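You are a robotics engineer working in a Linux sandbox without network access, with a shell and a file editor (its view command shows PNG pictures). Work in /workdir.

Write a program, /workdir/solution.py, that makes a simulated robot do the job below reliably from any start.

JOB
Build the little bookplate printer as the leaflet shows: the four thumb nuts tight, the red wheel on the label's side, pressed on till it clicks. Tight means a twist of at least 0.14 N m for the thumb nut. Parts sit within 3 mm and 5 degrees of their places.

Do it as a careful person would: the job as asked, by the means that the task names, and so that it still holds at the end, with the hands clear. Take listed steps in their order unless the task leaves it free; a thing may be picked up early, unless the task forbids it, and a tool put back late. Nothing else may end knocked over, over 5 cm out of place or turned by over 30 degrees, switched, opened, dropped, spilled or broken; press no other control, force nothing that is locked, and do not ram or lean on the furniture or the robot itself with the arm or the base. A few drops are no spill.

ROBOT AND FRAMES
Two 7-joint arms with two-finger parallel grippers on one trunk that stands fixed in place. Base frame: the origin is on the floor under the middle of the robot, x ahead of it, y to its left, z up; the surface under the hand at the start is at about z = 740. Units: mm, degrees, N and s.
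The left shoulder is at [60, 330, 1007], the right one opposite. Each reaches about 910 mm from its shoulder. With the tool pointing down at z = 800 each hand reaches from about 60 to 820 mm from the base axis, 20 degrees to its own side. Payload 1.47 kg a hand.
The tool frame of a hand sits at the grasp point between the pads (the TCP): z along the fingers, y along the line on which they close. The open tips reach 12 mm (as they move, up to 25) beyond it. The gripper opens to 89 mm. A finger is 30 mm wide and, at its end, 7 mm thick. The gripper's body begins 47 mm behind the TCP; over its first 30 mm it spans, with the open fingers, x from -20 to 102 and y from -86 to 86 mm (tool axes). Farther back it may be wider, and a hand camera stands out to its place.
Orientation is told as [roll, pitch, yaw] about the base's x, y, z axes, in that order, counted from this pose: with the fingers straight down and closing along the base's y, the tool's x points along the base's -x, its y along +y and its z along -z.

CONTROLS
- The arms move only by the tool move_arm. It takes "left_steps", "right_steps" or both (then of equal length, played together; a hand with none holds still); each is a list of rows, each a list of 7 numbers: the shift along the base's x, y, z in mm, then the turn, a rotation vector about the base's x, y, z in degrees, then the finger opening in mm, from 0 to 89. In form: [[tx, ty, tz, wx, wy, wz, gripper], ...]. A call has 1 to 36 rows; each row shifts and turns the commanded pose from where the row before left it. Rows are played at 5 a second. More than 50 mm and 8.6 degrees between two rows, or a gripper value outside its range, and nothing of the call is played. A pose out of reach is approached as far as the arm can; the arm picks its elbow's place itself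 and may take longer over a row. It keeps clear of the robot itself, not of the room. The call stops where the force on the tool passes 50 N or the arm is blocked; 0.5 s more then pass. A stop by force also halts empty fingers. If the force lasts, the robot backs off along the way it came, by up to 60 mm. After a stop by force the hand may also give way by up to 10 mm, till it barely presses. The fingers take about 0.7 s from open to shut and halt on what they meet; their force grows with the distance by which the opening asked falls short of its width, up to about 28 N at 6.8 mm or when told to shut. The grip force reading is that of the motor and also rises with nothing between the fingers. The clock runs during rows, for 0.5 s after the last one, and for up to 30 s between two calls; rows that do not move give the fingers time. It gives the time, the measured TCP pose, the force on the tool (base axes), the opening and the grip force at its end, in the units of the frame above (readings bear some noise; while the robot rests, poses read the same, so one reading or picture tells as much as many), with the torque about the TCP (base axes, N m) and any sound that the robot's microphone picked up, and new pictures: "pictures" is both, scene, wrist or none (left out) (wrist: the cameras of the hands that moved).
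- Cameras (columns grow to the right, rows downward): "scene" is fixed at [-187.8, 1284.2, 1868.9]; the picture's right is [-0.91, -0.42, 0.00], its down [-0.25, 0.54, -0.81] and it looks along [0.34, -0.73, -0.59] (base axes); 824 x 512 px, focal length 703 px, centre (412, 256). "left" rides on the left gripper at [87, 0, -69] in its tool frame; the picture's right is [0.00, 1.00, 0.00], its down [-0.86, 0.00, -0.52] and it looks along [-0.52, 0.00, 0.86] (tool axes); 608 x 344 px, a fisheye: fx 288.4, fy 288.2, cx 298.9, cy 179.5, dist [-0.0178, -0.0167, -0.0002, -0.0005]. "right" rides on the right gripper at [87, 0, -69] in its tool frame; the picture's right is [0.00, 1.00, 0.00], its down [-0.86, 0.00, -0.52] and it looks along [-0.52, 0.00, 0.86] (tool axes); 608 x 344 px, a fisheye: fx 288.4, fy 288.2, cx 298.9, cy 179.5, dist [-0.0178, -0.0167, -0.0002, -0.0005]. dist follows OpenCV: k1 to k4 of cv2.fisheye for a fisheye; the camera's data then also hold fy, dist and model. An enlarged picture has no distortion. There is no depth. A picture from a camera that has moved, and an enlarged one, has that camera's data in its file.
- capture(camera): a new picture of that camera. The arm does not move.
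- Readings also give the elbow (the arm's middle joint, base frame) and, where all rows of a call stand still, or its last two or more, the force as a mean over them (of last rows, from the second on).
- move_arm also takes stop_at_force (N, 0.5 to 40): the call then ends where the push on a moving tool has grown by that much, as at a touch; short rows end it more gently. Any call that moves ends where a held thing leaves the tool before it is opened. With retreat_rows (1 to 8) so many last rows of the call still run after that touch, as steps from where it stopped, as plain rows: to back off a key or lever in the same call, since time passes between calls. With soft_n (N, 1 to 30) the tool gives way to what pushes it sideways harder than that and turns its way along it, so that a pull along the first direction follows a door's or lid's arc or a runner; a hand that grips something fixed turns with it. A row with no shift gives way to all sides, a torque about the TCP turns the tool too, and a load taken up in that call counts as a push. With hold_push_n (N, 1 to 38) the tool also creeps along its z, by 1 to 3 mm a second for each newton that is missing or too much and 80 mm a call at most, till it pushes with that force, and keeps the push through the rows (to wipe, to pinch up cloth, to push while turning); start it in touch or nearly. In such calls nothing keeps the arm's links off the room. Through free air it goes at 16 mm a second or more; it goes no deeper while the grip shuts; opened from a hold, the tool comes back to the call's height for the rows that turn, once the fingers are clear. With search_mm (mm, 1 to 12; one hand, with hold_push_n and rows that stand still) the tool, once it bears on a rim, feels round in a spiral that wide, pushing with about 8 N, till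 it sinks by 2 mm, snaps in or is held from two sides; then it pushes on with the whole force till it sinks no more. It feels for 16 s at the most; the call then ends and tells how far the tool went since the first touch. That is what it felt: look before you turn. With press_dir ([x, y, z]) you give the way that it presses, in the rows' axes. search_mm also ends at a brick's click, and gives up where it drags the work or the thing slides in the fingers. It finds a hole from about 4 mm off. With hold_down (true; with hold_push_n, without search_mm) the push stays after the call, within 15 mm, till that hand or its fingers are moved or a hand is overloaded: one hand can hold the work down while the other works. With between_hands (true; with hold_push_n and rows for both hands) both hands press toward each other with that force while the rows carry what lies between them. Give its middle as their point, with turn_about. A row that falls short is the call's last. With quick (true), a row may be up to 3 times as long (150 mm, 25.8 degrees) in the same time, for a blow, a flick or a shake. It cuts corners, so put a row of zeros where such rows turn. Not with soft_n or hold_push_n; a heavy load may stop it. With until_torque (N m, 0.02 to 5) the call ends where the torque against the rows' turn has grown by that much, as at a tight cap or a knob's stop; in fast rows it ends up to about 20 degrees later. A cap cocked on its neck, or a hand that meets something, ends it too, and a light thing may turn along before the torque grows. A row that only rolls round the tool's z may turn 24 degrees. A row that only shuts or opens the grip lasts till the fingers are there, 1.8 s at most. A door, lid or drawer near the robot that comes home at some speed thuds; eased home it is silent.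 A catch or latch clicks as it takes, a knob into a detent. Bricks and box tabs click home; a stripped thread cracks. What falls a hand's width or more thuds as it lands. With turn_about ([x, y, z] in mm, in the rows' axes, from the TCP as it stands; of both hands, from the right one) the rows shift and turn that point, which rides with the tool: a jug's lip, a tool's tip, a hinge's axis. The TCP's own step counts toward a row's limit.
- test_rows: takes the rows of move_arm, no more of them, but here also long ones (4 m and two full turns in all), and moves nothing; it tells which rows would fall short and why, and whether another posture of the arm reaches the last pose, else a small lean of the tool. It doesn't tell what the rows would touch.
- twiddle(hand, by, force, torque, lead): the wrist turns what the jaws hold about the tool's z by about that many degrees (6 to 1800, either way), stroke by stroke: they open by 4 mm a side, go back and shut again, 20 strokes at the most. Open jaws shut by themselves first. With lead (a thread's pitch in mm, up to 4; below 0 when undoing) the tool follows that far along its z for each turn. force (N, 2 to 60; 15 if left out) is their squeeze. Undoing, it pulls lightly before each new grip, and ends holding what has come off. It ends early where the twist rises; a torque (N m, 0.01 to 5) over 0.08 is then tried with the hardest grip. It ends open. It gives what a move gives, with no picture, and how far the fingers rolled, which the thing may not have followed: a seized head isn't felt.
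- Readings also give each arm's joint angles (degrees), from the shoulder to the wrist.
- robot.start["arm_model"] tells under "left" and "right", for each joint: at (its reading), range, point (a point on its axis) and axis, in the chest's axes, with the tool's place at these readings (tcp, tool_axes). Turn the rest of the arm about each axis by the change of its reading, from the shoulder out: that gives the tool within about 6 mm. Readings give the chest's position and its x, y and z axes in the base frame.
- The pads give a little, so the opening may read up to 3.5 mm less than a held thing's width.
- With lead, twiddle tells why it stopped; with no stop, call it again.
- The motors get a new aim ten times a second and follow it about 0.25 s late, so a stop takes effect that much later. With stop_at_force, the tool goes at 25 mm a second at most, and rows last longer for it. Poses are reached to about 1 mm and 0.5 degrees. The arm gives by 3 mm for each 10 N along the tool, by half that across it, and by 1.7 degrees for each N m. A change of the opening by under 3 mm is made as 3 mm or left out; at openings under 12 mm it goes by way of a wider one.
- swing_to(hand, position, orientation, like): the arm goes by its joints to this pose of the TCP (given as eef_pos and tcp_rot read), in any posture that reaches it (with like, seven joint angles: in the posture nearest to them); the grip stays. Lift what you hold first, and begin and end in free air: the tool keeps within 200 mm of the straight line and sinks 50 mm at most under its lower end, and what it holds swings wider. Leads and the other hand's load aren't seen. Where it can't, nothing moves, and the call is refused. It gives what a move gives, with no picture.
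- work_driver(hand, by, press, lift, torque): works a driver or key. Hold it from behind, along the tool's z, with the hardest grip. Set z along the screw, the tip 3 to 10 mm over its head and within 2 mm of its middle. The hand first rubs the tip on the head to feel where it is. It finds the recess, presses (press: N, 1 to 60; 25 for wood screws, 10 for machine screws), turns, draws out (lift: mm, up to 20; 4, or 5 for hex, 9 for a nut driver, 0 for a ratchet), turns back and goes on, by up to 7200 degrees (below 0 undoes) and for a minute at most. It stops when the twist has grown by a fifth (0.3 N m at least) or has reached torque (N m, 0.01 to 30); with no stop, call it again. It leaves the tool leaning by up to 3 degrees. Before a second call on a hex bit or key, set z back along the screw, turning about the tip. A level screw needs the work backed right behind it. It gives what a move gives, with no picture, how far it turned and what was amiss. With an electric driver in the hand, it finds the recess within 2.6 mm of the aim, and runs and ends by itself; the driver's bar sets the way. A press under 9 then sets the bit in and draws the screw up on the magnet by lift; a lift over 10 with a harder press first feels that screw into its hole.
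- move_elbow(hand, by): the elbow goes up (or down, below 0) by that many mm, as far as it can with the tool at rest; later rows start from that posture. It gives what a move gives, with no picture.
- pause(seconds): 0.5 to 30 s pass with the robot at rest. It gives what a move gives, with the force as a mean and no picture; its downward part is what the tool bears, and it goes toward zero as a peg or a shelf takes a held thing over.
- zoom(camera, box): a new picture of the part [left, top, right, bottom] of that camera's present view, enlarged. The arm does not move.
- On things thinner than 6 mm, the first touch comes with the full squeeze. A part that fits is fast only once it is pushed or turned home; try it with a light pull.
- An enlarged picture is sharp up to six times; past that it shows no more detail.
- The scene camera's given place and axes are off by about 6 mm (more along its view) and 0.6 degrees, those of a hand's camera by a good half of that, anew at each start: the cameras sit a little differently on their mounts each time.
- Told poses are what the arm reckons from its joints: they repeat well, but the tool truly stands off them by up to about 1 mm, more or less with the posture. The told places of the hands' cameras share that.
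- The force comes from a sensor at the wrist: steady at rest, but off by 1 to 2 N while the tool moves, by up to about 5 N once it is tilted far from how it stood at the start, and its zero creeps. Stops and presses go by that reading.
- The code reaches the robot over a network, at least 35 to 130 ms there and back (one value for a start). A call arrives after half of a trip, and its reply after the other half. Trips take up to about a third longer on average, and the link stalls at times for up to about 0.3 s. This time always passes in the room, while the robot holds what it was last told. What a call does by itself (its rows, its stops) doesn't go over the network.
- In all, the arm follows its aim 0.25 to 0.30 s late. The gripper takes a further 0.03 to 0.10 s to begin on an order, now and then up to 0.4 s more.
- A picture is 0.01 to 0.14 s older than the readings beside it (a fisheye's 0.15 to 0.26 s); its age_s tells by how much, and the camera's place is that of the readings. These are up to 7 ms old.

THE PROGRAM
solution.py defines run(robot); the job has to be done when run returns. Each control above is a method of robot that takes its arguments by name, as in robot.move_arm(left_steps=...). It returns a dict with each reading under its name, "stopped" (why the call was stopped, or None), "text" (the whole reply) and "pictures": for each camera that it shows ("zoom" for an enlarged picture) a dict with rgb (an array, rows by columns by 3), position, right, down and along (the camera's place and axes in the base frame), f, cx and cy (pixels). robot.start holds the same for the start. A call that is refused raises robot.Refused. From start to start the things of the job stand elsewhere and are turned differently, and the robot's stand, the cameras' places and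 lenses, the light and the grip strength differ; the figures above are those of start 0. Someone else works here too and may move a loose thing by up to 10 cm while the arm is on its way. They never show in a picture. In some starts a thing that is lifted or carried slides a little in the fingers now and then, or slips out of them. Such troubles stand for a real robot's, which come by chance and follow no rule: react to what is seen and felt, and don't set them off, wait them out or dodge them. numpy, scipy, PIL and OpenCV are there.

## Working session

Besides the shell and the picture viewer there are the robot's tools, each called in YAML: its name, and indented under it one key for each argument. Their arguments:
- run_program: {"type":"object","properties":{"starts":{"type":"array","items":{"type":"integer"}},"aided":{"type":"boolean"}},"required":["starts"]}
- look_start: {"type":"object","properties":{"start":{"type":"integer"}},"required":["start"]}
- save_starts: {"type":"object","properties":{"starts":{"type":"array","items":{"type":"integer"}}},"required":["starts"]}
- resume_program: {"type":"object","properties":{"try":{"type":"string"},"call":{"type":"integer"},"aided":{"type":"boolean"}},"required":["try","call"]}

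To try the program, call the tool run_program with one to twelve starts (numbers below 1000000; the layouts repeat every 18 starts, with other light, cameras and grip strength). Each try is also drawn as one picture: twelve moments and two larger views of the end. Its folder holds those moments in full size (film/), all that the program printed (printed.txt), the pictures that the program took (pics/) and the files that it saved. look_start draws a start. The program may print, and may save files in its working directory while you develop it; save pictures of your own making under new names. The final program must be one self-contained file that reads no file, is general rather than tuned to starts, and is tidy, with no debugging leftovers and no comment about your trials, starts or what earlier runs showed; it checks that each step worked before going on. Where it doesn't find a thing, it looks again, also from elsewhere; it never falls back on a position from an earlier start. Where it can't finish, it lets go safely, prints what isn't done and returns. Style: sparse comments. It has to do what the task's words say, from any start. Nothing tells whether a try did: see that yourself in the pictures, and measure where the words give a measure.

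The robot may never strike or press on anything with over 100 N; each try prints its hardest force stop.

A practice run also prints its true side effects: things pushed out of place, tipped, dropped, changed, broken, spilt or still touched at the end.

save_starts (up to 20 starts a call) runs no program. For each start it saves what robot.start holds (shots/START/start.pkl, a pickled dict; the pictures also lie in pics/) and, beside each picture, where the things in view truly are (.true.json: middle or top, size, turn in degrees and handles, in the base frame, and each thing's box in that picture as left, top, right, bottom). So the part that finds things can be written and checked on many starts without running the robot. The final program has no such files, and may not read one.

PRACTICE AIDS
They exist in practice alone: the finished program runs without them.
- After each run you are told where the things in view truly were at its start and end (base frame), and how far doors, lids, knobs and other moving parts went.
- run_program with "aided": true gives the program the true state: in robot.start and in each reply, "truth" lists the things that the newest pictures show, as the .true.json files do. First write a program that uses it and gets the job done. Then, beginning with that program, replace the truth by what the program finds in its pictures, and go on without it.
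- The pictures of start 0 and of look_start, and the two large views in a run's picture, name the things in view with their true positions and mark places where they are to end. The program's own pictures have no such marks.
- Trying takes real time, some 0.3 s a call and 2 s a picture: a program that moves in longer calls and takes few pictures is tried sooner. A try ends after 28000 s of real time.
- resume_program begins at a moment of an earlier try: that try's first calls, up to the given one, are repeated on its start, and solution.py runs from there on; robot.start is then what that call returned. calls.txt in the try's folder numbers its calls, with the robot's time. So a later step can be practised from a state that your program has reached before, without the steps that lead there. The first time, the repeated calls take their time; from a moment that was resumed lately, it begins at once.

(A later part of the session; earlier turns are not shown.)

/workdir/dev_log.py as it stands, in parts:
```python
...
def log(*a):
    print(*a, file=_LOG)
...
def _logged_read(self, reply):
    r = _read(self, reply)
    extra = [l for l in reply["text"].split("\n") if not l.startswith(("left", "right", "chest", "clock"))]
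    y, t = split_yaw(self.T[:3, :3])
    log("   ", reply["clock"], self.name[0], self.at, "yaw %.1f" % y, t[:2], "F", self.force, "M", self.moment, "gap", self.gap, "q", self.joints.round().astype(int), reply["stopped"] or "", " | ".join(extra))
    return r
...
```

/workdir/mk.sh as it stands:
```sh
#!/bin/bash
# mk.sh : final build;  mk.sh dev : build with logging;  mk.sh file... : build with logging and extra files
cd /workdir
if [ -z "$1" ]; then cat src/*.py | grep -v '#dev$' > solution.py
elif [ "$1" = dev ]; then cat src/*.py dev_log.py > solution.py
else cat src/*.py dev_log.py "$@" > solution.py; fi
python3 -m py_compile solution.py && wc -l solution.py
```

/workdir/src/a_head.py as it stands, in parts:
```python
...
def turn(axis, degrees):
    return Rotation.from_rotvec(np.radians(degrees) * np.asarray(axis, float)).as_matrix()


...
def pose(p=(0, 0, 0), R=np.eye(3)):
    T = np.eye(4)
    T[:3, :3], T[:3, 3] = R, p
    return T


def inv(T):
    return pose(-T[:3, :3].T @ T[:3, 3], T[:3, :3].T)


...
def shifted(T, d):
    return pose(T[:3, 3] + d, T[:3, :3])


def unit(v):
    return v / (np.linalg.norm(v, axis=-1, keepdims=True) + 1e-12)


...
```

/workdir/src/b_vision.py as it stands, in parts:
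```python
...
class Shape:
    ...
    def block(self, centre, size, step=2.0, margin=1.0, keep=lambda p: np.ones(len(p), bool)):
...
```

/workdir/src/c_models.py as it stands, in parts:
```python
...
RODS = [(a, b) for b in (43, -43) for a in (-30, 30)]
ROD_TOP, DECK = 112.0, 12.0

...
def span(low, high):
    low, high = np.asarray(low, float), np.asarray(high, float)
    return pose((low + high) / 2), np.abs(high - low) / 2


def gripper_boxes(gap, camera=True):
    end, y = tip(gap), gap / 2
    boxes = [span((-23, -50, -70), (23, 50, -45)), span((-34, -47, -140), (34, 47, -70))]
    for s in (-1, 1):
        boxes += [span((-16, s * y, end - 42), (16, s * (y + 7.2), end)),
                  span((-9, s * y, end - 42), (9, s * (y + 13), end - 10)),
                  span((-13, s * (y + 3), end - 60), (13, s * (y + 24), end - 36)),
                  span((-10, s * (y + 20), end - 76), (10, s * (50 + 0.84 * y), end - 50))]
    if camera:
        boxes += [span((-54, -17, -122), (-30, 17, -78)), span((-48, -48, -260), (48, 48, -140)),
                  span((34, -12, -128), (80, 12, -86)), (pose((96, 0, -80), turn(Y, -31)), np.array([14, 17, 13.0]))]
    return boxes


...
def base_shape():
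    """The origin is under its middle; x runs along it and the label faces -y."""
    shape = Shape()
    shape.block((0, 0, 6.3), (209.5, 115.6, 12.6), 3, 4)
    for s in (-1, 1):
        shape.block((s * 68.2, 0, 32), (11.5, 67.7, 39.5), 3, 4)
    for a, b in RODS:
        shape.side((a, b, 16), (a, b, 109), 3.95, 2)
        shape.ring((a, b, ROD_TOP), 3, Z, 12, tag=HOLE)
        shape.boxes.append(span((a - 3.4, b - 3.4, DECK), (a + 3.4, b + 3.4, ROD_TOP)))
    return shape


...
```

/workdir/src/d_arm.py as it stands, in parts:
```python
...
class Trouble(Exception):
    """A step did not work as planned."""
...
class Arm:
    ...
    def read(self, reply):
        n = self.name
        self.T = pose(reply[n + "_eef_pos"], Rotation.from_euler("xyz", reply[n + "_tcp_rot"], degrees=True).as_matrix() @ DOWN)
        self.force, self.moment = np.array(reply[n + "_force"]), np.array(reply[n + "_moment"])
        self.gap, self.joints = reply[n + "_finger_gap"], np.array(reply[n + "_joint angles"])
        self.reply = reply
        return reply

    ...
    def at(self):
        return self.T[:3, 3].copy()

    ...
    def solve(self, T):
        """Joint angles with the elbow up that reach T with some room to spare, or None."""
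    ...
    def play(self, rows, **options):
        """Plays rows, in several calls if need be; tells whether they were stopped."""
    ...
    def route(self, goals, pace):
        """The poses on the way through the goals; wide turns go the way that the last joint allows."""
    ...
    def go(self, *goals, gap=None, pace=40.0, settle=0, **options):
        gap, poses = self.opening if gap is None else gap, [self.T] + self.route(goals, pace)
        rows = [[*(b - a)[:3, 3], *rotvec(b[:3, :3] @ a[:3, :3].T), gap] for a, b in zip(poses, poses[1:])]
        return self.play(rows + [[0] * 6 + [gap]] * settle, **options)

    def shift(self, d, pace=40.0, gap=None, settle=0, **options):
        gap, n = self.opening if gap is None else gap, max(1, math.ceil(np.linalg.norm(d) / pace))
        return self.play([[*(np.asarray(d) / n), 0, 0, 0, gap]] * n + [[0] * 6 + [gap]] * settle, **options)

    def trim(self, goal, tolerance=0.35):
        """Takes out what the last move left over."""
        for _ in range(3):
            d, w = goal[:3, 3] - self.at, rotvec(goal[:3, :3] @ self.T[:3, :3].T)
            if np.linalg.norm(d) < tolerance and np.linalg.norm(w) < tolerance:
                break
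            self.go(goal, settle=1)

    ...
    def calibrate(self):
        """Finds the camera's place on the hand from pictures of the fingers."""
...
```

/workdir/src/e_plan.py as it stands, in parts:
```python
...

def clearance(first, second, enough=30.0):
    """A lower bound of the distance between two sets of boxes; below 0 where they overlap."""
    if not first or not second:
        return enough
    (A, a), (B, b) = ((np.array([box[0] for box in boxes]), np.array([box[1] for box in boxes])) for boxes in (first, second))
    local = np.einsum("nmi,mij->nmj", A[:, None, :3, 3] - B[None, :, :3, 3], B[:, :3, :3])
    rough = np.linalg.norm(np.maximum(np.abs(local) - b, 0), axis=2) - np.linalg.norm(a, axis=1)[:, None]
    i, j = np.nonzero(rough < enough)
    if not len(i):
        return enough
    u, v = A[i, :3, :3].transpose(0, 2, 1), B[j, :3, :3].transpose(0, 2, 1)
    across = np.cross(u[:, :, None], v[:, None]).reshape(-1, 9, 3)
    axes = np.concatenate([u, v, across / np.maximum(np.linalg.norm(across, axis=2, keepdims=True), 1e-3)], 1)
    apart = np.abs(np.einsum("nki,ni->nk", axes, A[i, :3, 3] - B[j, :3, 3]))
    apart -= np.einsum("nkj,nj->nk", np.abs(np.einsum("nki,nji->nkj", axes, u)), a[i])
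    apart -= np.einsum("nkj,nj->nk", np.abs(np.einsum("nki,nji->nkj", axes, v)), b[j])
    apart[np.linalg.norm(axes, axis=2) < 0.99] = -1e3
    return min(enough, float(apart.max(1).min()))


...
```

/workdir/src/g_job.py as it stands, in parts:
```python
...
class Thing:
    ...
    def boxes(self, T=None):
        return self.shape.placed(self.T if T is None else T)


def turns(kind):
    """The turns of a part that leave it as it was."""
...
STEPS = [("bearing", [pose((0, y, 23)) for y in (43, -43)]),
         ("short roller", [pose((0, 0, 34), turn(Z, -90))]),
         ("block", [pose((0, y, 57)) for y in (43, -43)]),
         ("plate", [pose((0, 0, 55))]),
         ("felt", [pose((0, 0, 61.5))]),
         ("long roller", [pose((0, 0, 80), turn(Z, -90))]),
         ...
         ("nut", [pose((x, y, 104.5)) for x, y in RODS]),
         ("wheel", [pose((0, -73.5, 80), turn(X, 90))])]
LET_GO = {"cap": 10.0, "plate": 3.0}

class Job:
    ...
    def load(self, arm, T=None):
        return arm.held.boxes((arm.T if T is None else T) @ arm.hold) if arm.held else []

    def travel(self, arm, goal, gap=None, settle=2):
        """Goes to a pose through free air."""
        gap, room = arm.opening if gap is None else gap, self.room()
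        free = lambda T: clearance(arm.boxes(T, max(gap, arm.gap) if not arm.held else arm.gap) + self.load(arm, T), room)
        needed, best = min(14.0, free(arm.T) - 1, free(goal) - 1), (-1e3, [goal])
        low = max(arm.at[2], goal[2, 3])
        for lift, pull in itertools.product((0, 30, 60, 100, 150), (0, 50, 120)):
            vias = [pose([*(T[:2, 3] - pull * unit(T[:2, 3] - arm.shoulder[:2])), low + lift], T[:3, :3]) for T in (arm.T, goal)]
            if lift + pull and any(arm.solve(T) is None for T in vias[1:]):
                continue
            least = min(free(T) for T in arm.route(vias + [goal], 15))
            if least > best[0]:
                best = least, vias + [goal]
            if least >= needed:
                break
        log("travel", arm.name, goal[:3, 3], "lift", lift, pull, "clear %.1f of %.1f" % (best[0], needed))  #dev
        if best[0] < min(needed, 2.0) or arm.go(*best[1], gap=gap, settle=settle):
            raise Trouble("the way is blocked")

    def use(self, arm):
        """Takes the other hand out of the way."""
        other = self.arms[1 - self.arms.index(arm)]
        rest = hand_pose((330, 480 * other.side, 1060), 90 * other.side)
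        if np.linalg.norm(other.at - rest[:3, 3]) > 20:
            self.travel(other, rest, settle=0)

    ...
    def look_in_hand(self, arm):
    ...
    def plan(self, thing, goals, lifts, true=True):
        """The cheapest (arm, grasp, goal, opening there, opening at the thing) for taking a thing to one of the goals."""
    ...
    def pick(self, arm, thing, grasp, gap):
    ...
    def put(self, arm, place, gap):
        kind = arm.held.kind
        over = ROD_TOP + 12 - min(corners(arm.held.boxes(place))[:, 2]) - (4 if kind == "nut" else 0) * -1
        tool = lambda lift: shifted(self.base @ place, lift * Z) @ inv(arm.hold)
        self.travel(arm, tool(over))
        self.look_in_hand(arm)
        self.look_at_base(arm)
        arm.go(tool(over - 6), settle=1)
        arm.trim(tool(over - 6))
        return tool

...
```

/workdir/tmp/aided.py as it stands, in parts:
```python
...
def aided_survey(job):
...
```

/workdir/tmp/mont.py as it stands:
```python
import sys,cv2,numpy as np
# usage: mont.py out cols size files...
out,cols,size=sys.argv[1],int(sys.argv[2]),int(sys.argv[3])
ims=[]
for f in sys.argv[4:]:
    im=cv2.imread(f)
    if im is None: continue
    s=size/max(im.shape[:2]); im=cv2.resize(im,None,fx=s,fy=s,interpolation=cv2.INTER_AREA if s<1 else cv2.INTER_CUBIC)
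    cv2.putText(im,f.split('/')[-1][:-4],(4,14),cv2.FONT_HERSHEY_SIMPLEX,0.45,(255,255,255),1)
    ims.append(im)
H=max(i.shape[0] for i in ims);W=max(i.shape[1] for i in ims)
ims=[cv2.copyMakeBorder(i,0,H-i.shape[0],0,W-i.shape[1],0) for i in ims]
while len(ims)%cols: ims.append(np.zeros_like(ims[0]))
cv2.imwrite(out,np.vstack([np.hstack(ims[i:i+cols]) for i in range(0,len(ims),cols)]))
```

View /workdir/tmp/a.png

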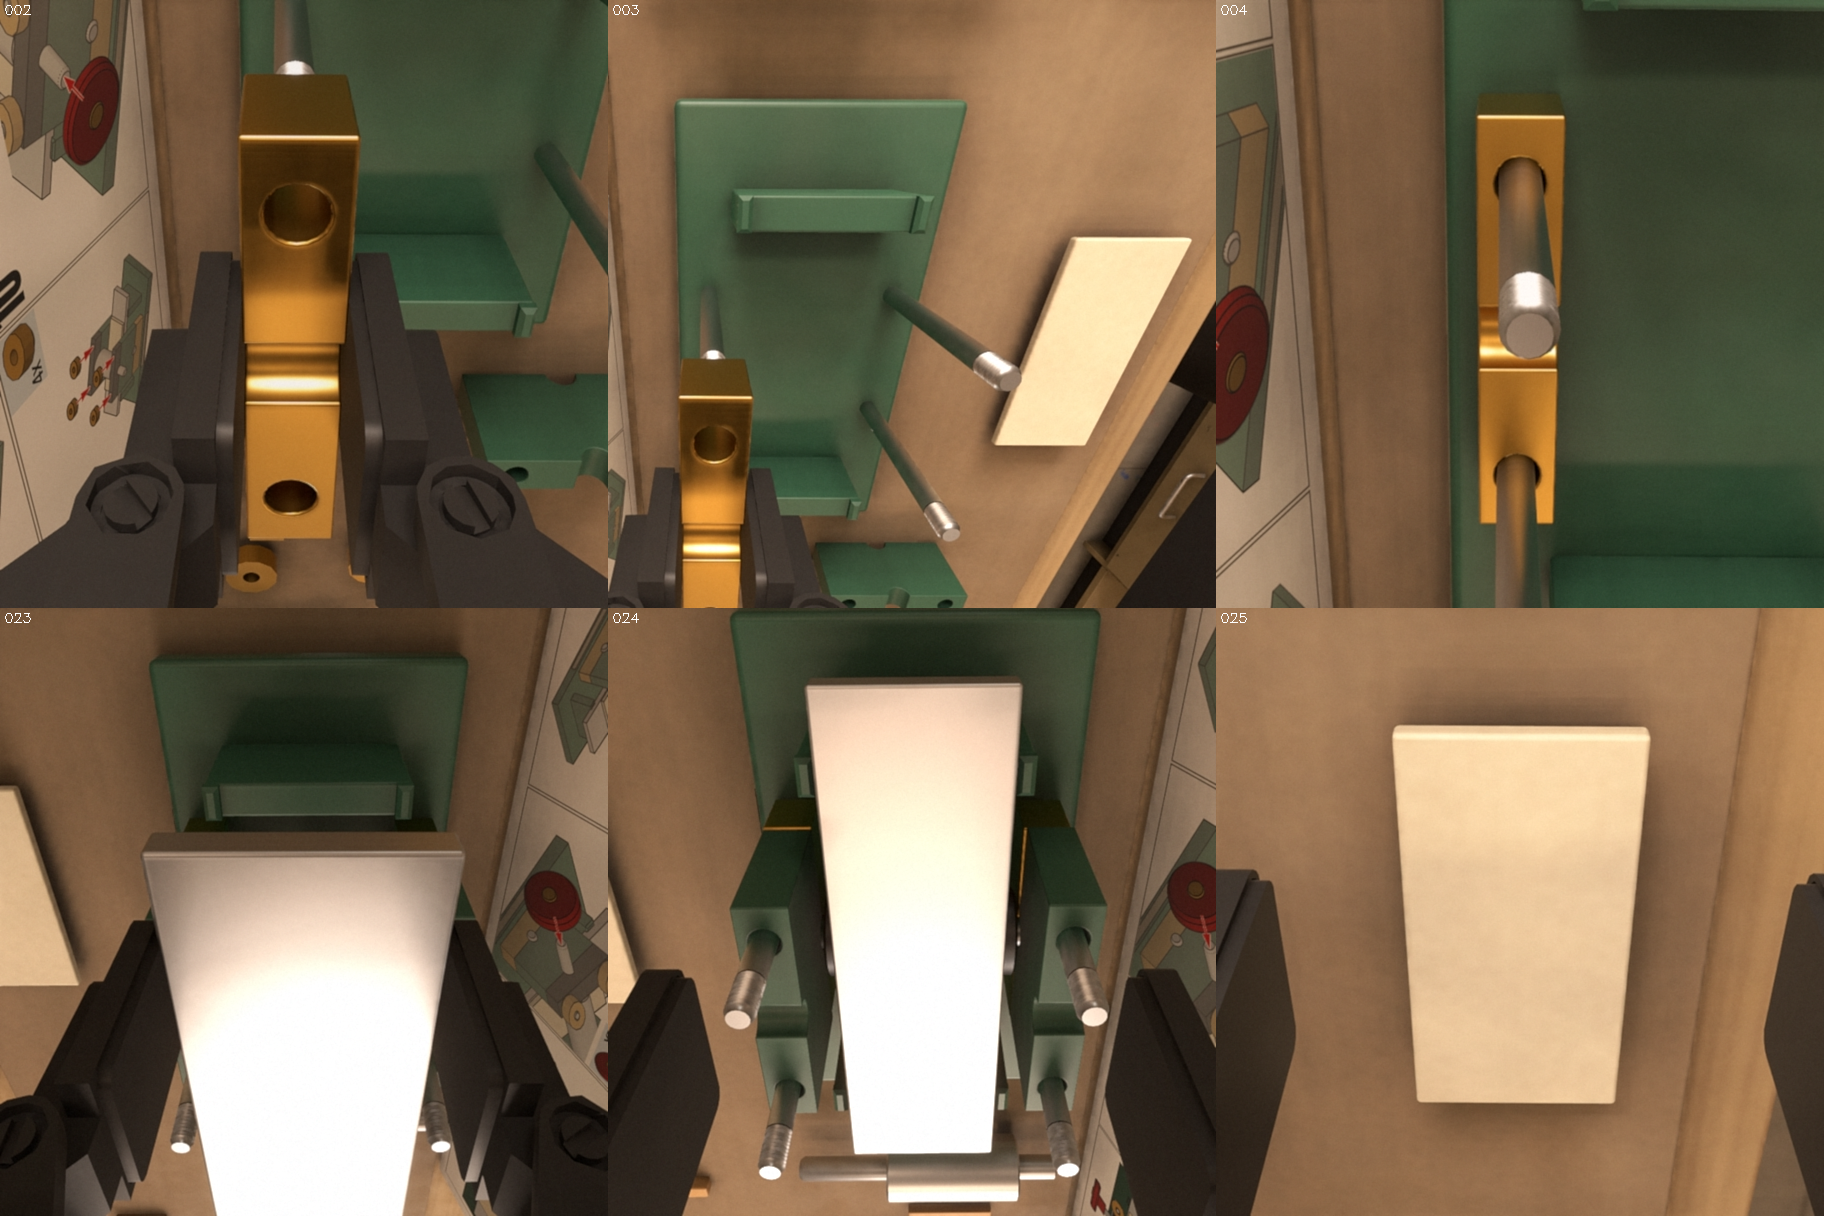

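```bash
cd /workdir && python3 - <<'E'
s=open('src/c_models.py').read()
s=s.replace("ROD_TOP, DECK = 112.0, 12.0","ROD_TOP, DECK = 112.0, 14.0")
s=s.replace("shape.block((0, 0, 6.3), (209.5, 115.6, 12.6), 3, 4)","shape.block((0, 0, 6.9), (209.5, 115.6, 13.4), 3, 4)")
s=s.replace("shape.block((s * 68.2, 0, 32), (11.5, 67.7, 39.5), 3, 4)","shape.block((s * 68.2, 0, 32.9), (11.5, 67.7, 37.8), 3, 4)")
s=s.replace("span((34, -12, -128), (80, 12, -86)),","span((20, -14, -128), (80, 14, -47)),")
open('src/c_models.py','w').write(s)
s=open('src/g_job.py').read()
for a,b in (("y, 23)","y, 25)"),("0, 34)","0, 36)"),("y, 57)","y, 59)"),("0, 55)","0, 56)"),("0, 61.5)","0, 62.5)"),("0, 80)","0, 82)"),("y, 88)","y, 90)"),("104.5","106.5"),("-73.5, 80","-73.5, 82")):
    s=s.replace(a,b)
s=s.replace('LET_GO = {"cap": 10.0, "plate": 3.0}','LET_GO = {"bearing": 17.0, "cap": 11.0, "plate": 4.0}')
s=s.replace("- (4 if kind == \"nut\" else 0) * -1","")
open('src/g_job.py','w').write(s)
s=open('dev_log.py').read()
s=s.replace('''reply["stopped"] or "", " | ".join(extra))''','''" | ".join(extra)[:260])''')
open('dev_log.py','w').write(s)
E
cat > tmp/exp3.py <<'E'
def run(robot):
    job = Job(robot)
    aided_survey(job)
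    job.arms[0].calibrate()
    kind, places = STEPS[0]; place = places[0]
    lift = LET_GO.get(kind, 0.0)
    goals = [shifted(job.base @ place @ pose(R=R), lift * Z) for R in turns(kind)]
    thing = [t for t in job.loose if t.kind == kind][0]
    cost, (arm, grasp, goal, gap, first) = job.plan(thing, goals, (0, 100))
    place = inv(job.base) @ shifted(goal, -lift * Z)
    job.pick(arm, thing, grasp, first)
    tool = job.put(arm, place, gap)
    for F in (8, 18):
      for d in ((0, 0), (1, 0), (-1, 0), (0, 1), (0, -1), (2, 0), (-2, 0), (0, 2), (0, -2)):
        off = [*d, 0]
        arm.go(shifted(tool(104), off), settle=1); arm.trim(shifted(tool(104), off))
        e = arm.at - tool(104)[:3, 3]
        st = arm.shift(-34 * Z, pace=5, stop_at_force=F)
        log("TRY", F, d, e, st, "bottom at %.1f" % ((arm.at - tool(0)[:3, 3])[2] + 14), (arm.at - tool(0)[:3, 3])[:2], arm.force)
        arm.shift([0, 0, tool(112)[2, 3] - arm.at[2]], pace=10, settle=1)
        if st: job.look_in_hand(arm)
E
./mk.sh tmp/aided.py tmp/exp3.py
```

```text
914 solution.py
```

run_program:
  starts: [3]
  aided: true

```text
start 3: the program crashed; ended at 48 s after 37 calls; force stops 0; side effects: none; picture: runs/010_start3/film.png
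truly, at the start (base frame, mm): printer base middle [485.0, -10.0, 805.0], turned -90.0 degrees; lower bearing middle [335.0, 155.0, 760.0], turned -176.0 degrees; lower bearing middle [410.0, 418.0, 760.0], turned 160.0 degrees; side block middle [511.0, 371.0, 772.0], turned 16.0 degrees; side block middle [296.0, 247.0, 772.0], turned 94.0 degrees; bearing cap middle [413.0, 272.0, 757.0], turned -49.0 degrees; bearing cap middle [546.0, 255.0, 757.0], turned 80.0 degrees; short roller middle [500.0, -250.0, 767.0], turned -90.0 degrees; long roller middle [487.0, -175.0, 767.0], turned -90.0 degrees; bed plate middle [345.0, -270.0, 761.0], turned -90.0 degrees; felt pad middle [338.0, -10.0, 759.0], turned -90.0 degrees; thumb nut middle [406.0, 340.0, 755.0], turned -13.0 degrees; thumb nut middle [481.0, 221.0, 755.0], turned 127.0 degrees; thumb nut middle [303.0, 399.0, 755.0], turned 27.0 degrees; thumb nut middle [356.0, 113.0, 755.0], turned 38.0 degrees; hand wheel middle [505.0, -375.0, 763.0], turned -112.0 degrees
truly, at the end (base frame, mm): printer base middle [485.0, -10.0, 805.0], turned -90.0 degrees; lower bearing middle [528.0, -9.0, 774.0], turned 89.0 degrees; lower bearing middle [410.0, 418.0, 760.0], turned 160.0 degrees; side block middle [511.0, 371.0, 772.0], turned 16.0 degrees; side block middle [296.0, 247.0, 772.0], turned 94.0 degrees; bearing cap middle [413.0, 272.0, 757.0], turned -49.0 degrees; bearing cap middle [546.0, 255.0, 757.0], turned 79.0 degrees; short roller middle [500.0, -250.0, 767.0], turned -90.0 degrees; long roller middle [488.0, -175.0, 767.0], turned -90.0 degrees; bed plate middle [345.0, -270.0, 761.0], turned -90.0 degrees; felt pad middle [338.0, -10.0, 759.0], turned -90.0 degrees; thumb nut middle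 [406.0, 340.0, 755.0], turned -13.0 degrees; thumb nut middle [481.0, 221.0, 755.0], turned 127.0 degrees; thumb nut middle [303.0, 399.0, 755.0], turned 26.0 degrees; thumb nut middle [356.0, 113.0, 755.0], turned 38.0 degrees; hand wheel middle [505.0, -375.0, 763.0], turned -112.0 degrees
Traceback (most recent call last):
  File "solution.py", line 914, in run
    if st: job.look_in_hand(arm)
           ~~~~~~~~~~~~~~~~^^^^^
  File "solution.py", line 729, in look_in_hand
    raise Trouble(f"the {thing.kind} is not in the hand")
<run_path>.Trouble: the bearing is not in the hand
```

```bash
cd /workdir && grep -v '^    ' runs/010_start3/log.txt | grep -v '^  view' | cut -c1-190 | tail -n +2
```

```text
calibrated left [ 86.11  -1.67 -68.4 ] 0.9776947949871873 (0, 0, 0)
plan bearing [335. 155. 760.] 5.4 ('left', array([-0. ,  0. , 27.7]), array([ 0.,  0., -1.]), (30, 30))
travel right [ 330. -480. 1060.] lift 0 0 clear 30.0 of 14.0
travel left [335.  155.  857.7] lift 0 0 clear 30.0 of 14.0
look bearing [335.75 154.57 759.65] [ 0.75 -0.43 -0.35] [0.07 0.11 0.06] 0.97 199
travel left [527.99 -11.16 911.75] lift 0 0 clear 12.0 of 11.0
in hand bearing [-0.36 -0.1  -0.23] [ 0.34 -0.23  0.24] 0.92 164
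base [485.21 -10.91 749.18] [ -0.12  -0.15 -89.84] 0.93 523 tops (0.826323019961516, 24)
TRY 8 (0, 0) [ 0.04 -0.76  0.18] True bottom at 97.2 [ 0.04 -0.06] [ 0.2  0.3 -1.9]
in hand bearing [-0.06 -0.04  0.02] [ 0.18 -0.28  0.06] 0.93 164
TRY 8 (1, 0) [ 1.29  0.26 -0.25] True bottom at 97.0 [1.39 0.46] [-0.3  0.9 -1.9]
in hand bearing [-0.15  0.24  0.87] [ 0.29 -0.77  0.61] 0.22 118
```

```bash
cd /workdir && tail -22 runs/010_start3/log.txt | sed 's/q \[[^]]*\]//' | cut -c1-220; python3 tmp/mont.py tmp/a.png 3 500 runs/010_start3/v/{003,004,005}.png
```

```text
    30.6 l [528.6 -12.6 906.4] yaw 90.3 [0.4 0.1] F [-0.1  0.3 -2.2] M [-0.04 -0.02  0.  ] gap 15.9  
    31.7 l [528.5 -11.7 905.7] yaw 90.4 [0.4 0.1] F [ 0.   0.1 -2.4] M [-0.02 -0.01  0.  ] gap 15.9  
    32.7 l [527.5 -11.6 905.3] yaw 90.3 [0.2 0.6] F [-0.2  0.2 -2.2] M [-0.03 -0.03  0.  ] gap 15.9  
    33.7 l [529.  -12.4 905.5] yaw 90.4 [0.2 0.6] F [-0.1  0.2 -2. ] M [-0.02 -0.02  0.  ] gap 15.9  
    34.7 l [527.5 -12.  905.8] yaw 90.4 [0.4 0.1] F [ 0.1  0.  -1.8] M [0.   0.01 0.  ] gap 15.9  
    35.8 l [528.9 -12.4 906.1] yaw 90.4 [0.2 0.6] F [ 0.1  0.5 -2. ] M [-0.08  0.    0.  ] gap 15.9  
    36.8 l [528.4 -11.3 905.8] yaw 90.4 [0.2 0.6] F [-0.1  0.  -2. ] M [ 0.01 -0.02  0.  ] gap 15.9  
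    37.8 l [528.3 -12.8 905.9] yaw 90.4 [0.4 0.2] F [ 0.1  0.4 -2.1] M [-0.06  0.02  0.  ] gap 15.9  
    39.6 l [528.3 -12.1 884.9] yaw 90.3 [0.4 0.1] F [ 0.2  0.3 -1.9] M [-0.03  0.02  0.  ] gap 15.9  stopped in row 6 (left hand): the force on the tool changed by as much as was asked; the commanded pose now lies on the
TRY 8 (0, 0) [ 0.04 -0.76  0.18] True bottom at 97.2 [ 0.04 -0.06] [ 0.2  0.3 -1.9]
    41.0 l [528.7 -12.  913.9] yaw 90.4 [0.4 0.1] F [ 0.2  0.  -2.3] M [-0.01  0.01  0.  ] gap 15.9  
  view 4 left [528.7 -12.  913.9] 15.9
in hand bearing [-0.06 -0.04  0.02] [ 0.18 -0.28  0.06] 0.93 164
    42.1 l [528.9 -12.1 905.5] yaw 89.9 [0.7 0.8] F [ 0.  0. -2.] M [0.01 0.01 0.  ] gap 15.9  
    43.2 l [528.8 -12.1 906. ] yaw 90.5 [0.2 0.6] F [ 0.2  0.1 -1.8] M [-0.01  0.03  0.  ] gap 15.9  
    44.2 l [529.5 -11.8 905. ] yaw 90.5 [0.7 0.8] F [ 0.3  0.1 -2.1] M [ 0.    0.04 -0.01] gap 15.9  
    45.2 l [529.6 -11.7 905.5] yaw 90.5 [0.7 0.8] F [ 0.3  0.2 -2.1] M [-0.02  0.04 -0.01] gap 15.9  
    47.0 l [529.7 -11.5 884.7] yaw 90.5 [0.7 0.7] F [-0.3  0.9 -1.9] M [-0.01 -0.03  0.  ] gap 15.9  stopped in row 6 (left hand): the force on the tool changed by as much as was asked; the commanded pose now lies on the
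TRY 8 (1, 0) [ 1.29  0.26 -0.25] True bottom at 97.0 [1.39 0.46] [-0.3  0.9 -1.9]
    48.4 l [529.3 -12.7 914.1] yaw 90.5 [0.7 0.8] F [ 0.1 -0.3 -0.4] M [0.04 0.02 0.  ] gap 7.2  stopped in row 4 (left hand): the held thing left the tool; the commanded pose is now the measured one
  view 5 left [529.3 -12.7 914.1] 7.2
in hand bearing [-0.15  0.24  0.87] [ 0.29 -0.77  0.61] 0.22 118
```

View /workdir/tmp/a.png

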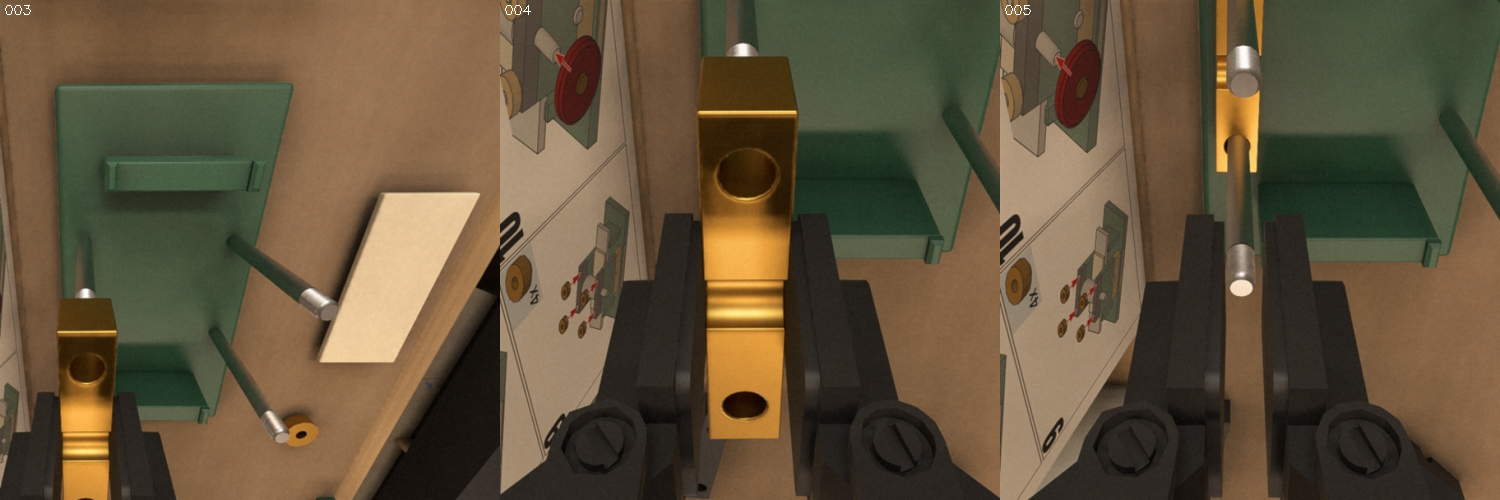

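```bash
cd /workdir && cat > tmp/exp3.py <<'E'
def run(robot):
    job = Job(robot)
    aided_survey(job)
    job.arms[0].calibrate()
    kind, places = STEPS[2]; place = places[0]
    goals = [job.base @ place @ pose(R=R) for R in turns(kind)]
    thing = [t for t in job.loose if t.kind == kind][0]
    cost, (arm, grasp, goal, gap, first) = job.plan(thing, goals, (0, 100))
    place = inv(job.base) @ goal
    job.pick(arm, thing, grasp, first)
    tool = job.put(arm, place, gap)
    z = lambda: (arm.at - tool(0)[:3, 3])[2] + 36
    at = lambda h: tool(h - 36)
    for mode in ("F8", "F18", "push", "soft"):
      for d in ((0, 0), (1, 0), (-1, 0), (0, 1), (0, -1)):
        off = [*d, 0]
        arm.go(shifted(at(122), off)); arm.go(shifted(at(115), off), settle=1)
        e = arm.at - at(115)[:3, 3]
        if mode[0] == "F": st = arm.shift(-35 * Z, pace=5, stop_at_force=int(mode[1:]))
        elif mode == "soft": st = arm.shift(-35 * Z, pace=3, soft_n=2)
        else: st = arm.shift(-35 * Z, pace=2, settle=2)
        log("TRY", mode, d, e[:2], st, "bottom at %.1f" % z(), (arm.at - tool(0)[:3, 3])[:2], arm.force)
        arm.shift([0, 0, 124 - z()], pace=10, settle=1)
        job.look_in_hand(arm)
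E
./mk.sh tmp/aided.py tmp/exp3.py
```

```text
917 solution.py
```

run_program:
  starts: [1]
  aided: true

```text
start 1: the program crashed; ended at 31 s after 17 calls; force stops 0; side effects: none; picture: runs/011_start1/film.png
truly, at the start (base frame, mm): printer base middle [535.0, -60.0, 805.0], turned -90.0 degrees; lower bearing middle [585.0, 125.0, 760.0], turned -90.0 degrees; lower bearing middle [375.0, 49.0, 760.0], turned 177.0 degrees; side block middle [575.0, 285.0, 772.0], turned -170.0 degrees; side block middle [460.0, 91.0, 772.0], turned 0.0 degrees; bearing cap middle [371.0, 360.0, 757.0], turned 113.0 degrees; bearing cap middle [466.0, 204.0, 757.0], turned -50.0 degrees; short roller middle [550.0, -300.0, 767.0], turned -90.0 degrees; long roller middle [537.0, -225.0, 767.0], turned -90.0 degrees; bed plate middle [395.0, -320.0, 761.0], turned -90.0 degrees; felt pad middle [388.0, -60.0, 759.0], turned -90.0 degrees; thumb nut middle [593.0, 210.0, 755.0], turned 132.0 degrees; thumb nut middle [494.0, 341.0, 755.0], turned -135.0 degrees; thumb nut middle [428.0, 326.0, 755.0], turned 41.0 degrees; thumb nut middle [532.0, 202.0, 755.0], turned 116.0 degrees; hand wheel middle [565.0, -457.0, 763.0], turned 32.0 degrees
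truly, at the end (base frame, mm): printer base middle [535.0, -60.0, 805.0], turned -90.0 degrees; lower bearing middle [585.0, 125.0, 760.0], turned -90.0 degrees; lower bearing middle [375.0, 49.0, 760.0], turned 177.0 degrees; side block middle [575.0, -62.0, 771.0], turned -12.0 degrees; side block middle [460.0, 91.0, 772.0], turned 0.0 degrees; bearing cap middle [371.0, 360.0, 757.0], turned 113.0 degrees; bearing cap middle [466.0, 204.0, 757.0], turned -50.0 degrees; short roller middle [550.0, -300.0, 767.0], turned -90.0 degrees; long roller middle [537.0, -225.0, 767.0], turned -90.0 degrees; bed plate middle [395.0, -320.0, 761.0], turned -90.0 degrees; felt pad middle [388.0, -60.0, 759.0], turned -90.0 degrees; thumb nut middle [593.0, 210.0, 755.0], turned 132.0 degrees; thumb nut middle [494.0, 341.0, 755.0], turned -135.0 degrees; thumb nut middle [428.0, 326.0, 755.0], turned 41.0 degrees; thumb nut middle [532.0, 202.0, 755.0], turned 116.0 degrees; hand wheel middle [565.0, -457.0, 763.0], turned 32.0 degrees
Traceback (most recent call last):
  File "solution.py", line 904, in run
    tool = job.put(arm, place, gap)
  File "solution.py", line 785, in put
    self.travel(arm, tool(over))
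    ~~~~~~~~~~~^^^^^^^^^^^^^^^^^
  File "solution.py", line 691, in travel
    raise Trouble("the way is blocked")
<run_path>.Trouble: the way is blocked
```

```bash
cd /workdir && grep -v '^    ' runs/011_start1/log.txt | grep -v '^  view' | cut -c1-190 | tail -n +2
```

```text
calibrated left [ 84.88  -3.   -74.29] 0.9734848484848485 (0, 0, 0)
plan block [575. 285. 772.] 2.2 ('left', array([ 0. ,  0. , 35.2]), array([ 0.,  0., -1.]), (30, 30))
travel right [ 330. -480. 1060.] lift 0 0 clear 30.0 of 14.0
travel left [575.  285.  877.2] lift 0 0 clear 30.0 of 14.0
look block [574.58 285.29 771.36] [-0.42  0.29 -0.64] [ 0.6   0.14 -0.01] 0.98 231
travel left [578.01 -59.83 930.84] lift 0 0 clear -4.9 of -6.0
```

```bash
cd /workdir && tail -6 runs/011_start1/log.txt | cut -c1-420
```

```text
    22.4 l [574.7 284.5 831.3] yaw 189.9 [-0.5 -0.4] F [-0.1  0.1 -0.2] M [-0.01 -0.02  0.  ] gap 30.5 q [ 26  21 -22 116  10  46   8] 
    24.0 l [574.5 285.1 805.9] yaw 190.0 [-0.7  0. ] F [-0.1  0.4  0.1] M [-0.05 -0.01  0.  ] gap 30.5 q [ 25  23 -21 117  11  42   7] 
    25.7 l [574.5 284.9 806.2] yaw 190.0 [-0.6  0. ] F [-0.3 -0.3  0. ] M [-0.05 -0.04  0.  ] gap 16.0 q [ 25  23 -21 117  11  42   7] 
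    27.0 l [574.1 285.2 856.8] yaw 190.0 [-0.7  0. ] F [ 0.1  0.2 -1.5] M [-0.03  0.01  0.  ] gap 16.0 q [ 26  18 -22 115   8  49  10] 
travel left [578.01 -59.83 930.84] lift 0 0 clear -4.9 of -6.0
    30.9 l [577.9 -59.  929.8] yaw 89.9 [-0.1 -0.1] F [0.1 0.1 0. ] M [-0.02  0.01  0.  ] gap 6.7 q [ 37  38   0  70   0  72 -53] stopped in row 17 (left hand): the held thing left the tool; the commanded pose is now the measured one
```

```bash
cd /workdir && python3 - <<'E'
s=open('src/e_plan.py').read()
s=s.replace('''def clearance(first, second, enough=30.0):
    """A lower bound of the distance between two sets of boxes; below 0 where they overlap."""
    if not first or not second:
        return enough
''','''def clearances(first, second, enough=30.0):
    """For each of the second boxes a lower bound of its distance from the first; below 0 where they overlap."""
    out = np.full(len(second), float(enough))
    if not first or not second:
        return out
''')
s=s.replace('''    if not len(i):
        return enough
    u, v''','''    u, v''')
s=s.replace('''    return min(enough, float(apart.max(1).min()))
''','''    np.minimum.at(out, j, apart.max(1))
    return out


def clearance(first, second, enough=30.0):
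    return float(clearances(first, second, enough).min(initial=enough))
''')
open('src/e_plan.py','w').write(s)
s=open('src/g_job.py').read()
old=s[s.index("        free = lambda T: clearance("):s.index("    def use(")]
new='''        free = lambda T: clearances(arm.boxes(T, arm.gap if arm.held else max(gap, arm.gap)) + self.load(arm, T), room)
        needed, best = np.minimum(15.0, np.minimum(free(arm.T), free(goal)) - 1), (-1e3, [goal])
        low = max(arm.at[2], goal[2, 3])
        for lift, pull in itertools.product((0, 30, 60, 100, 150), (0, 50, 120)):
            vias = [pose([*(T[:2, 3] - pull * unit(T[:2, 3] - arm.shoulder[:2])), low + lift], T[:3, :3]) for T in (arm.T, goal)]
            if lift + pull and any(arm.solve(T) is None for T in vias[1:]):
                continue
            spare = min((free(T) - needed).min(initial=0) for T in arm.route(vias + [goal], 15))
            if spare > best[0]:
                best = spare, vias + [goal]
            if spare >= 0:
                break
        log("travel", arm.name, goal[:3, 3], "lift", lift, pull, "spare %.1f" % best[0])  #dev
        if best[0] < -8 or arm.go(*best[1], gap=gap, settle=settle):
            raise Trouble("the way is blocked")

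'''
s=s.replace(old,new)
open('src/g_job.py','w').write(s)
E
./mk.sh tmp/aided.py tmp/exp3.py
```

```text
921 solution.py
```

run_program:
  starts: [1]
  aided: true

```text
start 1: the program ran to its end; ended at 170 s after 121 calls; force stops 0; side effects: mini mid0 is still touched; picture: runs/012_start1/film.png
truly, at the start (base frame, mm): printer base middle [535.0, -60.0, 805.0], turned -90.0 degrees; lower bearing middle [585.0, 125.0, 760.0], turned -90.0 degrees; lower bearing middle [375.0, 49.0, 760.0], turned 177.0 degrees; side block middle [575.0, 285.0, 772.0], turned -170.0 degrees; side block middle [460.0, 91.0, 772.0], turned 0.0 degrees; bearing cap middle [371.0, 360.0, 757.0], turned 113.0 degrees; bearing cap middle [466.0, 204.0, 757.0], turned -50.0 degrees; short roller middle [550.0, -300.0, 767.0], turned -90.0 degrees; long roller middle [537.0, -225.0, 767.0], turned -90.0 degrees; bed plate middle [395.0, -320.0, 761.0], turned -90.0 degrees; felt pad middle [388.0, -60.0, 759.0], turned -90.0 degrees; thumb nut middle [593.0, 210.0, 755.0], turned 132.0 degrees; thumb nut middle [494.0, 341.0, 755.0], turned -135.0 degrees; thumb nut middle [428.0, 326.0, 755.0], turned 41.0 degrees; thumb nut middle [532.0, 202.0, 755.0], turned 116.0 degrees; hand wheel middle [565.0, -457.0, 763.0], turned 32.0 degrees
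truly, at the end (base frame, mm): printer base middle [535.0, -60.0, 805.0], turned -90.0 degrees; lower bearing middle [585.0, 125.0, 760.0], turned -90.0 degrees; lower bearing middle [375.0, 49.0, 760.0], turned 177.0 degrees; side block middle [577.0, -60.0, 879.0], turned 90.0 degrees; side block middle [460.0, 91.0, 772.0], turned 0.0 degrees; bearing cap middle [371.0, 360.0, 757.0], turned 112.0 degrees; bearing cap middle [466.0, 204.0, 757.0], turned -51.0 degrees; short roller middle [550.0, -300.0, 767.0], turned -90.0 degrees; long roller middle [538.0, -225.0, 767.0], turned -90.0 degrees; bed plate middle [395.0, -320.0, 761.0], turned -90.0 degrees; felt pad middle [388.0, -60.0, 759.0], turned -90.0 degrees; thumb nut middle [593.0, 210.0, 755.0], turned 132.0 degrees; thumb nut middle [494.0, 341.0, 755.0], turned -135.0 degrees; thumb nut middle [428.0, 326.0, 755.0], turned 41.0 degrees; thumb nut middle [532.0, 202.0, 755.0], turned 116.0 degrees; hand wheel middle [565.0, -457.0, 763.0], turned 32.0 degrees
```

```bash
cd /workdir && grep -v '^    ' runs/012_start1/log.txt | grep -v '^  view' | cut -c1-190 | tail -n +2
```

```text
calibrated left [ 84.88  -3.   -74.29] 0.9734848484848485 (0, 0, 0)
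plan block [575. 285. 772.] 2.2 ('left', array([ 0. ,  0. , 35.2]), array([ 0.,  0., -1.]), (30, 30))
travel right [ 330. -480. 1060.] lift 0 0 spare 0.0
travel left [575.  285.  877.2] lift 0 0 spare 0.0
look block [574.61 285.34 771.23] [-0.39  0.34 -0.77] [ 0.59  0.13 -0.04] 0.97 231
travel left [578.06 -59.9  930.87] lift 0 0 spare 0.0
in hand block [ 0.04  0.16 -0.17] [-0.85  0.08 -0.17] 0.95 194
base [534.68 -60.62 748.3 ] [ -0.1   -0.1  -89.99] 0.85 530 tops (0.5833333333333334, 24)
TRY F8 (0, 0) [0.21 0.02] False bottom at 80.1 [0.11 0.42] [ 0.1  0.  -1.3]
in hand block [ 0.02 -0.   -0.04] [ 0.01 -0.15 -0.07] 0.95 195
TRY F8 (1, 0) [ 0.81 -0.29] True bottom at 97.8 [ 0.81 -0.29] [0.3 0.  0. ]
in hand block [-0.13  0.01  0.1 ] [ 0.05 -0.16 -0.06] 0.96 196
TRY F8 (-1, 0) [-0.63 -0.36] True bottom at 97.7 [-0.43 -0.06] [0.  0.4 0. ]
in hand block [-0.02 -0.03 -0.01] [0.11 0.06 0.  ] 0.96 196
TRY F8 (0, 1) [0.24 1.39] False bottom at 79.6 [0.14 1.19] [-0.2  0.2 -1.2]
in hand block [-0.07  0.01  0.04] [-0.02 -0.05  0.01] 0.95 196
TRY F8 (0, -1) [-0.26 -0.57] True bottom at 97.5 [-0.26 -0.17] [-0.1  0.7  0.2]
in hand block [ 0.12 -0.03 -0.19] [ 0.05 -0.19  0.02] 0.95 195
TRY F18 (0, 0) [ 0.34 -0.01] True bottom at 96.9 [ 0.64 -0.21] [-0.3  0.5 -1. ]
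in hand block [-0.19  0.1  -0.03] [-0.39 -0.27 -0.01] 0.96 194
TRY F18 (1, 0) [0.88 0.42] False bottom at 79.3 [1.08 0.32] [ 0.   0.2 -1.4]
in hand block [0.01 0.03 0.01] [-0.06 -0.06 -0.02] 0.95 195
TRY F18 (-1, 0) [-1.42 -0.53] True bottom at 97.5 [-0.92 -0.23] [ 0.7  0.5 -0.1]
in hand block [ 0.04 -0.09 -0.16] [ 0.31 -0.18 -0.02] 0.96 195
TRY F18 (0, 1) [-0.22  0.73] False bottom at 80.0 [-0.12  0.93] [ 0.   0.1 -1.5]
in hand block [-0.08 -0.02  0.08] [ 0.1   0.02 -0.02] 0.95 196
TRY F18 (0, -1) [-0.25 -0.29] True bottom at 97.5 [ 0.65 -0.19] [0.  0.9 0. ]
in hand block [-0.12  0.04 -0.13] [-0.19 -0.42  0.07] 0.96 195
TRY push (0, 0) [-0.78  0.39] False bottom at 97.5 [ 0.42 -0.11] [-7.3  5.8 20.5]
in hand block [-0.15  0.01 -0.16] [-0.07 -0.59  0.01] 0.96 194
TRY push (1, 0) [1.25 0.39] False bottom at 96.3 [1.75 0.59] [-9.3  8.  20.3]
in hand block [ 0.13  0.06 -0.3 ] [-0.21  1.37  0.03] 0.94 195
TRY push (-1, 0) [-0.39 -0.42] False bottom at 97.5 [ 0.41 -0.42] [-7.3  6.7 19.9]
in hand block [ 0.03 -0.03 -0.21] [ 0.12 -0.41 -0.03] 0.96 194
TRY push (0, 1) [0.47 1.01] False bottom at 81.0 [0.57 0.91] [ 0.1  0.3 -1.2]
in hand block [-0.08 -0.03  0.01] [ 0.07 -0.11  0.01] 0.95 194
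TRY push (0, -1) [ 0.56 -1.28] False bottom at 97.8 [ 0.76 -0.58] [-6.9  7.4 21.1]
in hand block [ 0.01 -0.01 -0.16] [-0.01 -0.14 -0.  ] 0.95 194
TRY soft (0, 0) [-0.23  0.43] False bottom at 79.7 [-0.03  0.43] [ 0.   0.1 -1.2]
in hand block [-0.21  0.01  0.23] [ 0.05  0.06 -0.02] 0.94 195
TRY soft (1, 0) [1.53 0.07] False bottom at 79.9 [ 1.03 -0.03] [ 0.2  0.  -1.2]
in hand block [ 0.02  0.01 -0.  ] [-0.    0.05 -0.01] 0.94 195
TRY soft (-1, 0) [-1.07 -0.52] False bottom at 80.6 [-0.07  0.18] [ 0.9 -0.2 -1.4]
in hand block [ 0.06 -0.06 -0.05] [ 0.24  0.04 -0.04] 0.94 196
TRY soft (0, 1) [0.04 0.34] False bottom at 80.9 [0.84 0.64] [ 0.3  0.1 -1.2]
in hand block [ 0.1  -0.03 -0.13] [ 0.06 -0.17  0.03] 0.95 195
TRY soft (0, -1) [ 0.04 -0.95] False bottom at 97.6 [ 0.54 -0.65] [-3.4  2.7 19.8]
in hand block [-0.05 -0.19 -0.04] [ 0.87 -0.28 -0.02] 0.96 197
```

```bash
cd /workdir && python3 - <<'E'
s=open('tmp/exp3.py').read()
s=s[:s.index('    for mode in')]+'''    for mode in ("search2", "search4", "star"):
      for d in ((0, -1), (1.5, 0), (-1.5, 0), (0, 2.2), (-1, -1), (1.2, -1)):
        off = [*d, 0]
        arm.go(shifted(at(122), off)); arm.go(shifted(at(115), off), settle=1)
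        st = arm.shift(-35 * Z, pace=5, stop_at_force=6)
        e = arm.at - at(115)[:3, 3]; z0 = z(); t0 = arm.reply["clock"]
        if st:
            if mode == "star":
                rows = []
                for a in (0, 90, 45, 135):
                    v = turn(Z, a) @ X * 1.25
                    rows += [[*(v * k), 0, 0, 0, arm.opening] for k in (1, 1, -1, -1, -1, -1, 1, 1)]
                arm.play(rows, hold_push_n=3)
            else:
                arm.play([[0] * 6 + [arm.opening]] * 2, hold_push_n=8, search_mm=int(mode[-1]))
        log("TRY", mode, d, e[:2], st, "bottom at %.1f -> %.1f" % (z0, z()), (arm.at - tool(0)[:3, 3])[:2], arm.force, arm.reply["clock"] - t0)
        arm.shift([0, 0, 124 - z()], pace=10, settle=1)
        job.look_in_hand(arm)
'''
open('tmp/exp3.py','w').write(s)
E
./mk.sh tmp/aided.py tmp/exp3.py
```

```text
928 solution.py
```

run_program:
  starts: [1]
  aided: true

```text
start 1: the program crashed; ended at 28 s after 15 calls; force stops 0; side effects: none; picture: runs/013_start1/film.png
truly, at the start (base frame, mm): printer base middle [535.0, -60.0, 805.0], turned -90.0 degrees; lower bearing middle [585.0, 125.0, 760.0], turned -90.0 degrees; lower bearing middle [375.0, 49.0, 760.0], turned 177.0 degrees; side block middle [575.0, 285.0, 772.0], turned -170.0 degrees; side block middle [460.0, 91.0, 772.0], turned 0.0 degrees; bearing cap middle [371.0, 360.0, 757.0], turned 113.0 degrees; bearing cap middle [466.0, 204.0, 757.0], turned -50.0 degrees; short roller middle [550.0, -300.0, 767.0], turned -90.0 degrees; long roller middle [537.0, -225.0, 767.0], turned -90.0 degrees; bed plate middle [395.0, -320.0, 761.0], turned -90.0 degrees; felt pad middle [388.0, -60.0, 759.0], turned -90.0 degrees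; thumb nut middle [593.0, 210.0, 755.0], turned 132.0 degrees; thumb nut middle [494.0, 341.0, 755.0], turned -135.0 degrees; thumb nut middle [428.0, 326.0, 755.0], turned 41.0 degrees; thumb nut middle [532.0, 202.0, 755.0], turned 116.0 degrees; hand wheel middle [565.0, -457.0, 763.0], turned 32.0 degrees
truly, at the end (base frame, mm): printer base middle [535.0, -60.0, 805.0], turned -90.0 degrees; lower bearing middle [585.0, 125.0, 760.0], turned -90.0 degrees; lower bearing middle [375.0, 49.0, 760.0], turned 177.0 degrees; side block middle [571.0, 303.0, 757.0], turned -170.0 degrees; side block middle [460.0, 91.0, 772.0], turned 0.0 degrees; bearing cap middle [371.0, 360.0, 757.0], turned 112.0 degrees; bearing cap middle [466.0, 204.0, 757.0], turned -51.0 degrees; short roller middle [550.0, -300.0, 767.0], turned -90.0 degrees; long roller middle [537.0, -225.0, 767.0], turned -90.0 degrees; bed plate middle [395.0, -320.0, 761.0], turned -90.0 degrees; felt pad middle [388.0, -60.0, 759.0], turned -90.0 degrees; thumb nut middle [593.0, 210.0, 755.0], turned 132.0 degrees; thumb nut middle [494.0, 341.0, 755.0], turned -135.0 degrees; thumb nut middle [428.0, 326.0, 755.0], turned 41.0 degrees; thumb nut middle [532.0, 202.0, 755.0], turned 116.0 degrees; hand wheel middle [565.0, -457.0, 763.0], turned 32.0 degrees
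Traceback (most recent call last):
  File "solution.py", line 908, in run
    tool = job.put(arm, place, gap)
  File "solution.py", line 790, in put
    self.look_in_hand(arm)
    ~~~~~~~~~~~~~~~~~^^^^^
  File "solution.py", line 733, in look_in_hand
    raise Trouble(f"the {thing.kind} is not in the hand")
<run_path>.Trouble: the block is not in the hand
```

```bash
cd /workdir && grep  'TRY\|^base' runs/013_start1/log.txt | cut -c1-190 ; grep -B1 'TRY search' runs/013_start1/log.txt | grep '^    ' | sed 's/.*q \[[^]]*\]//' | cut -c1-260 | head -12
```

```text
(no output)
```

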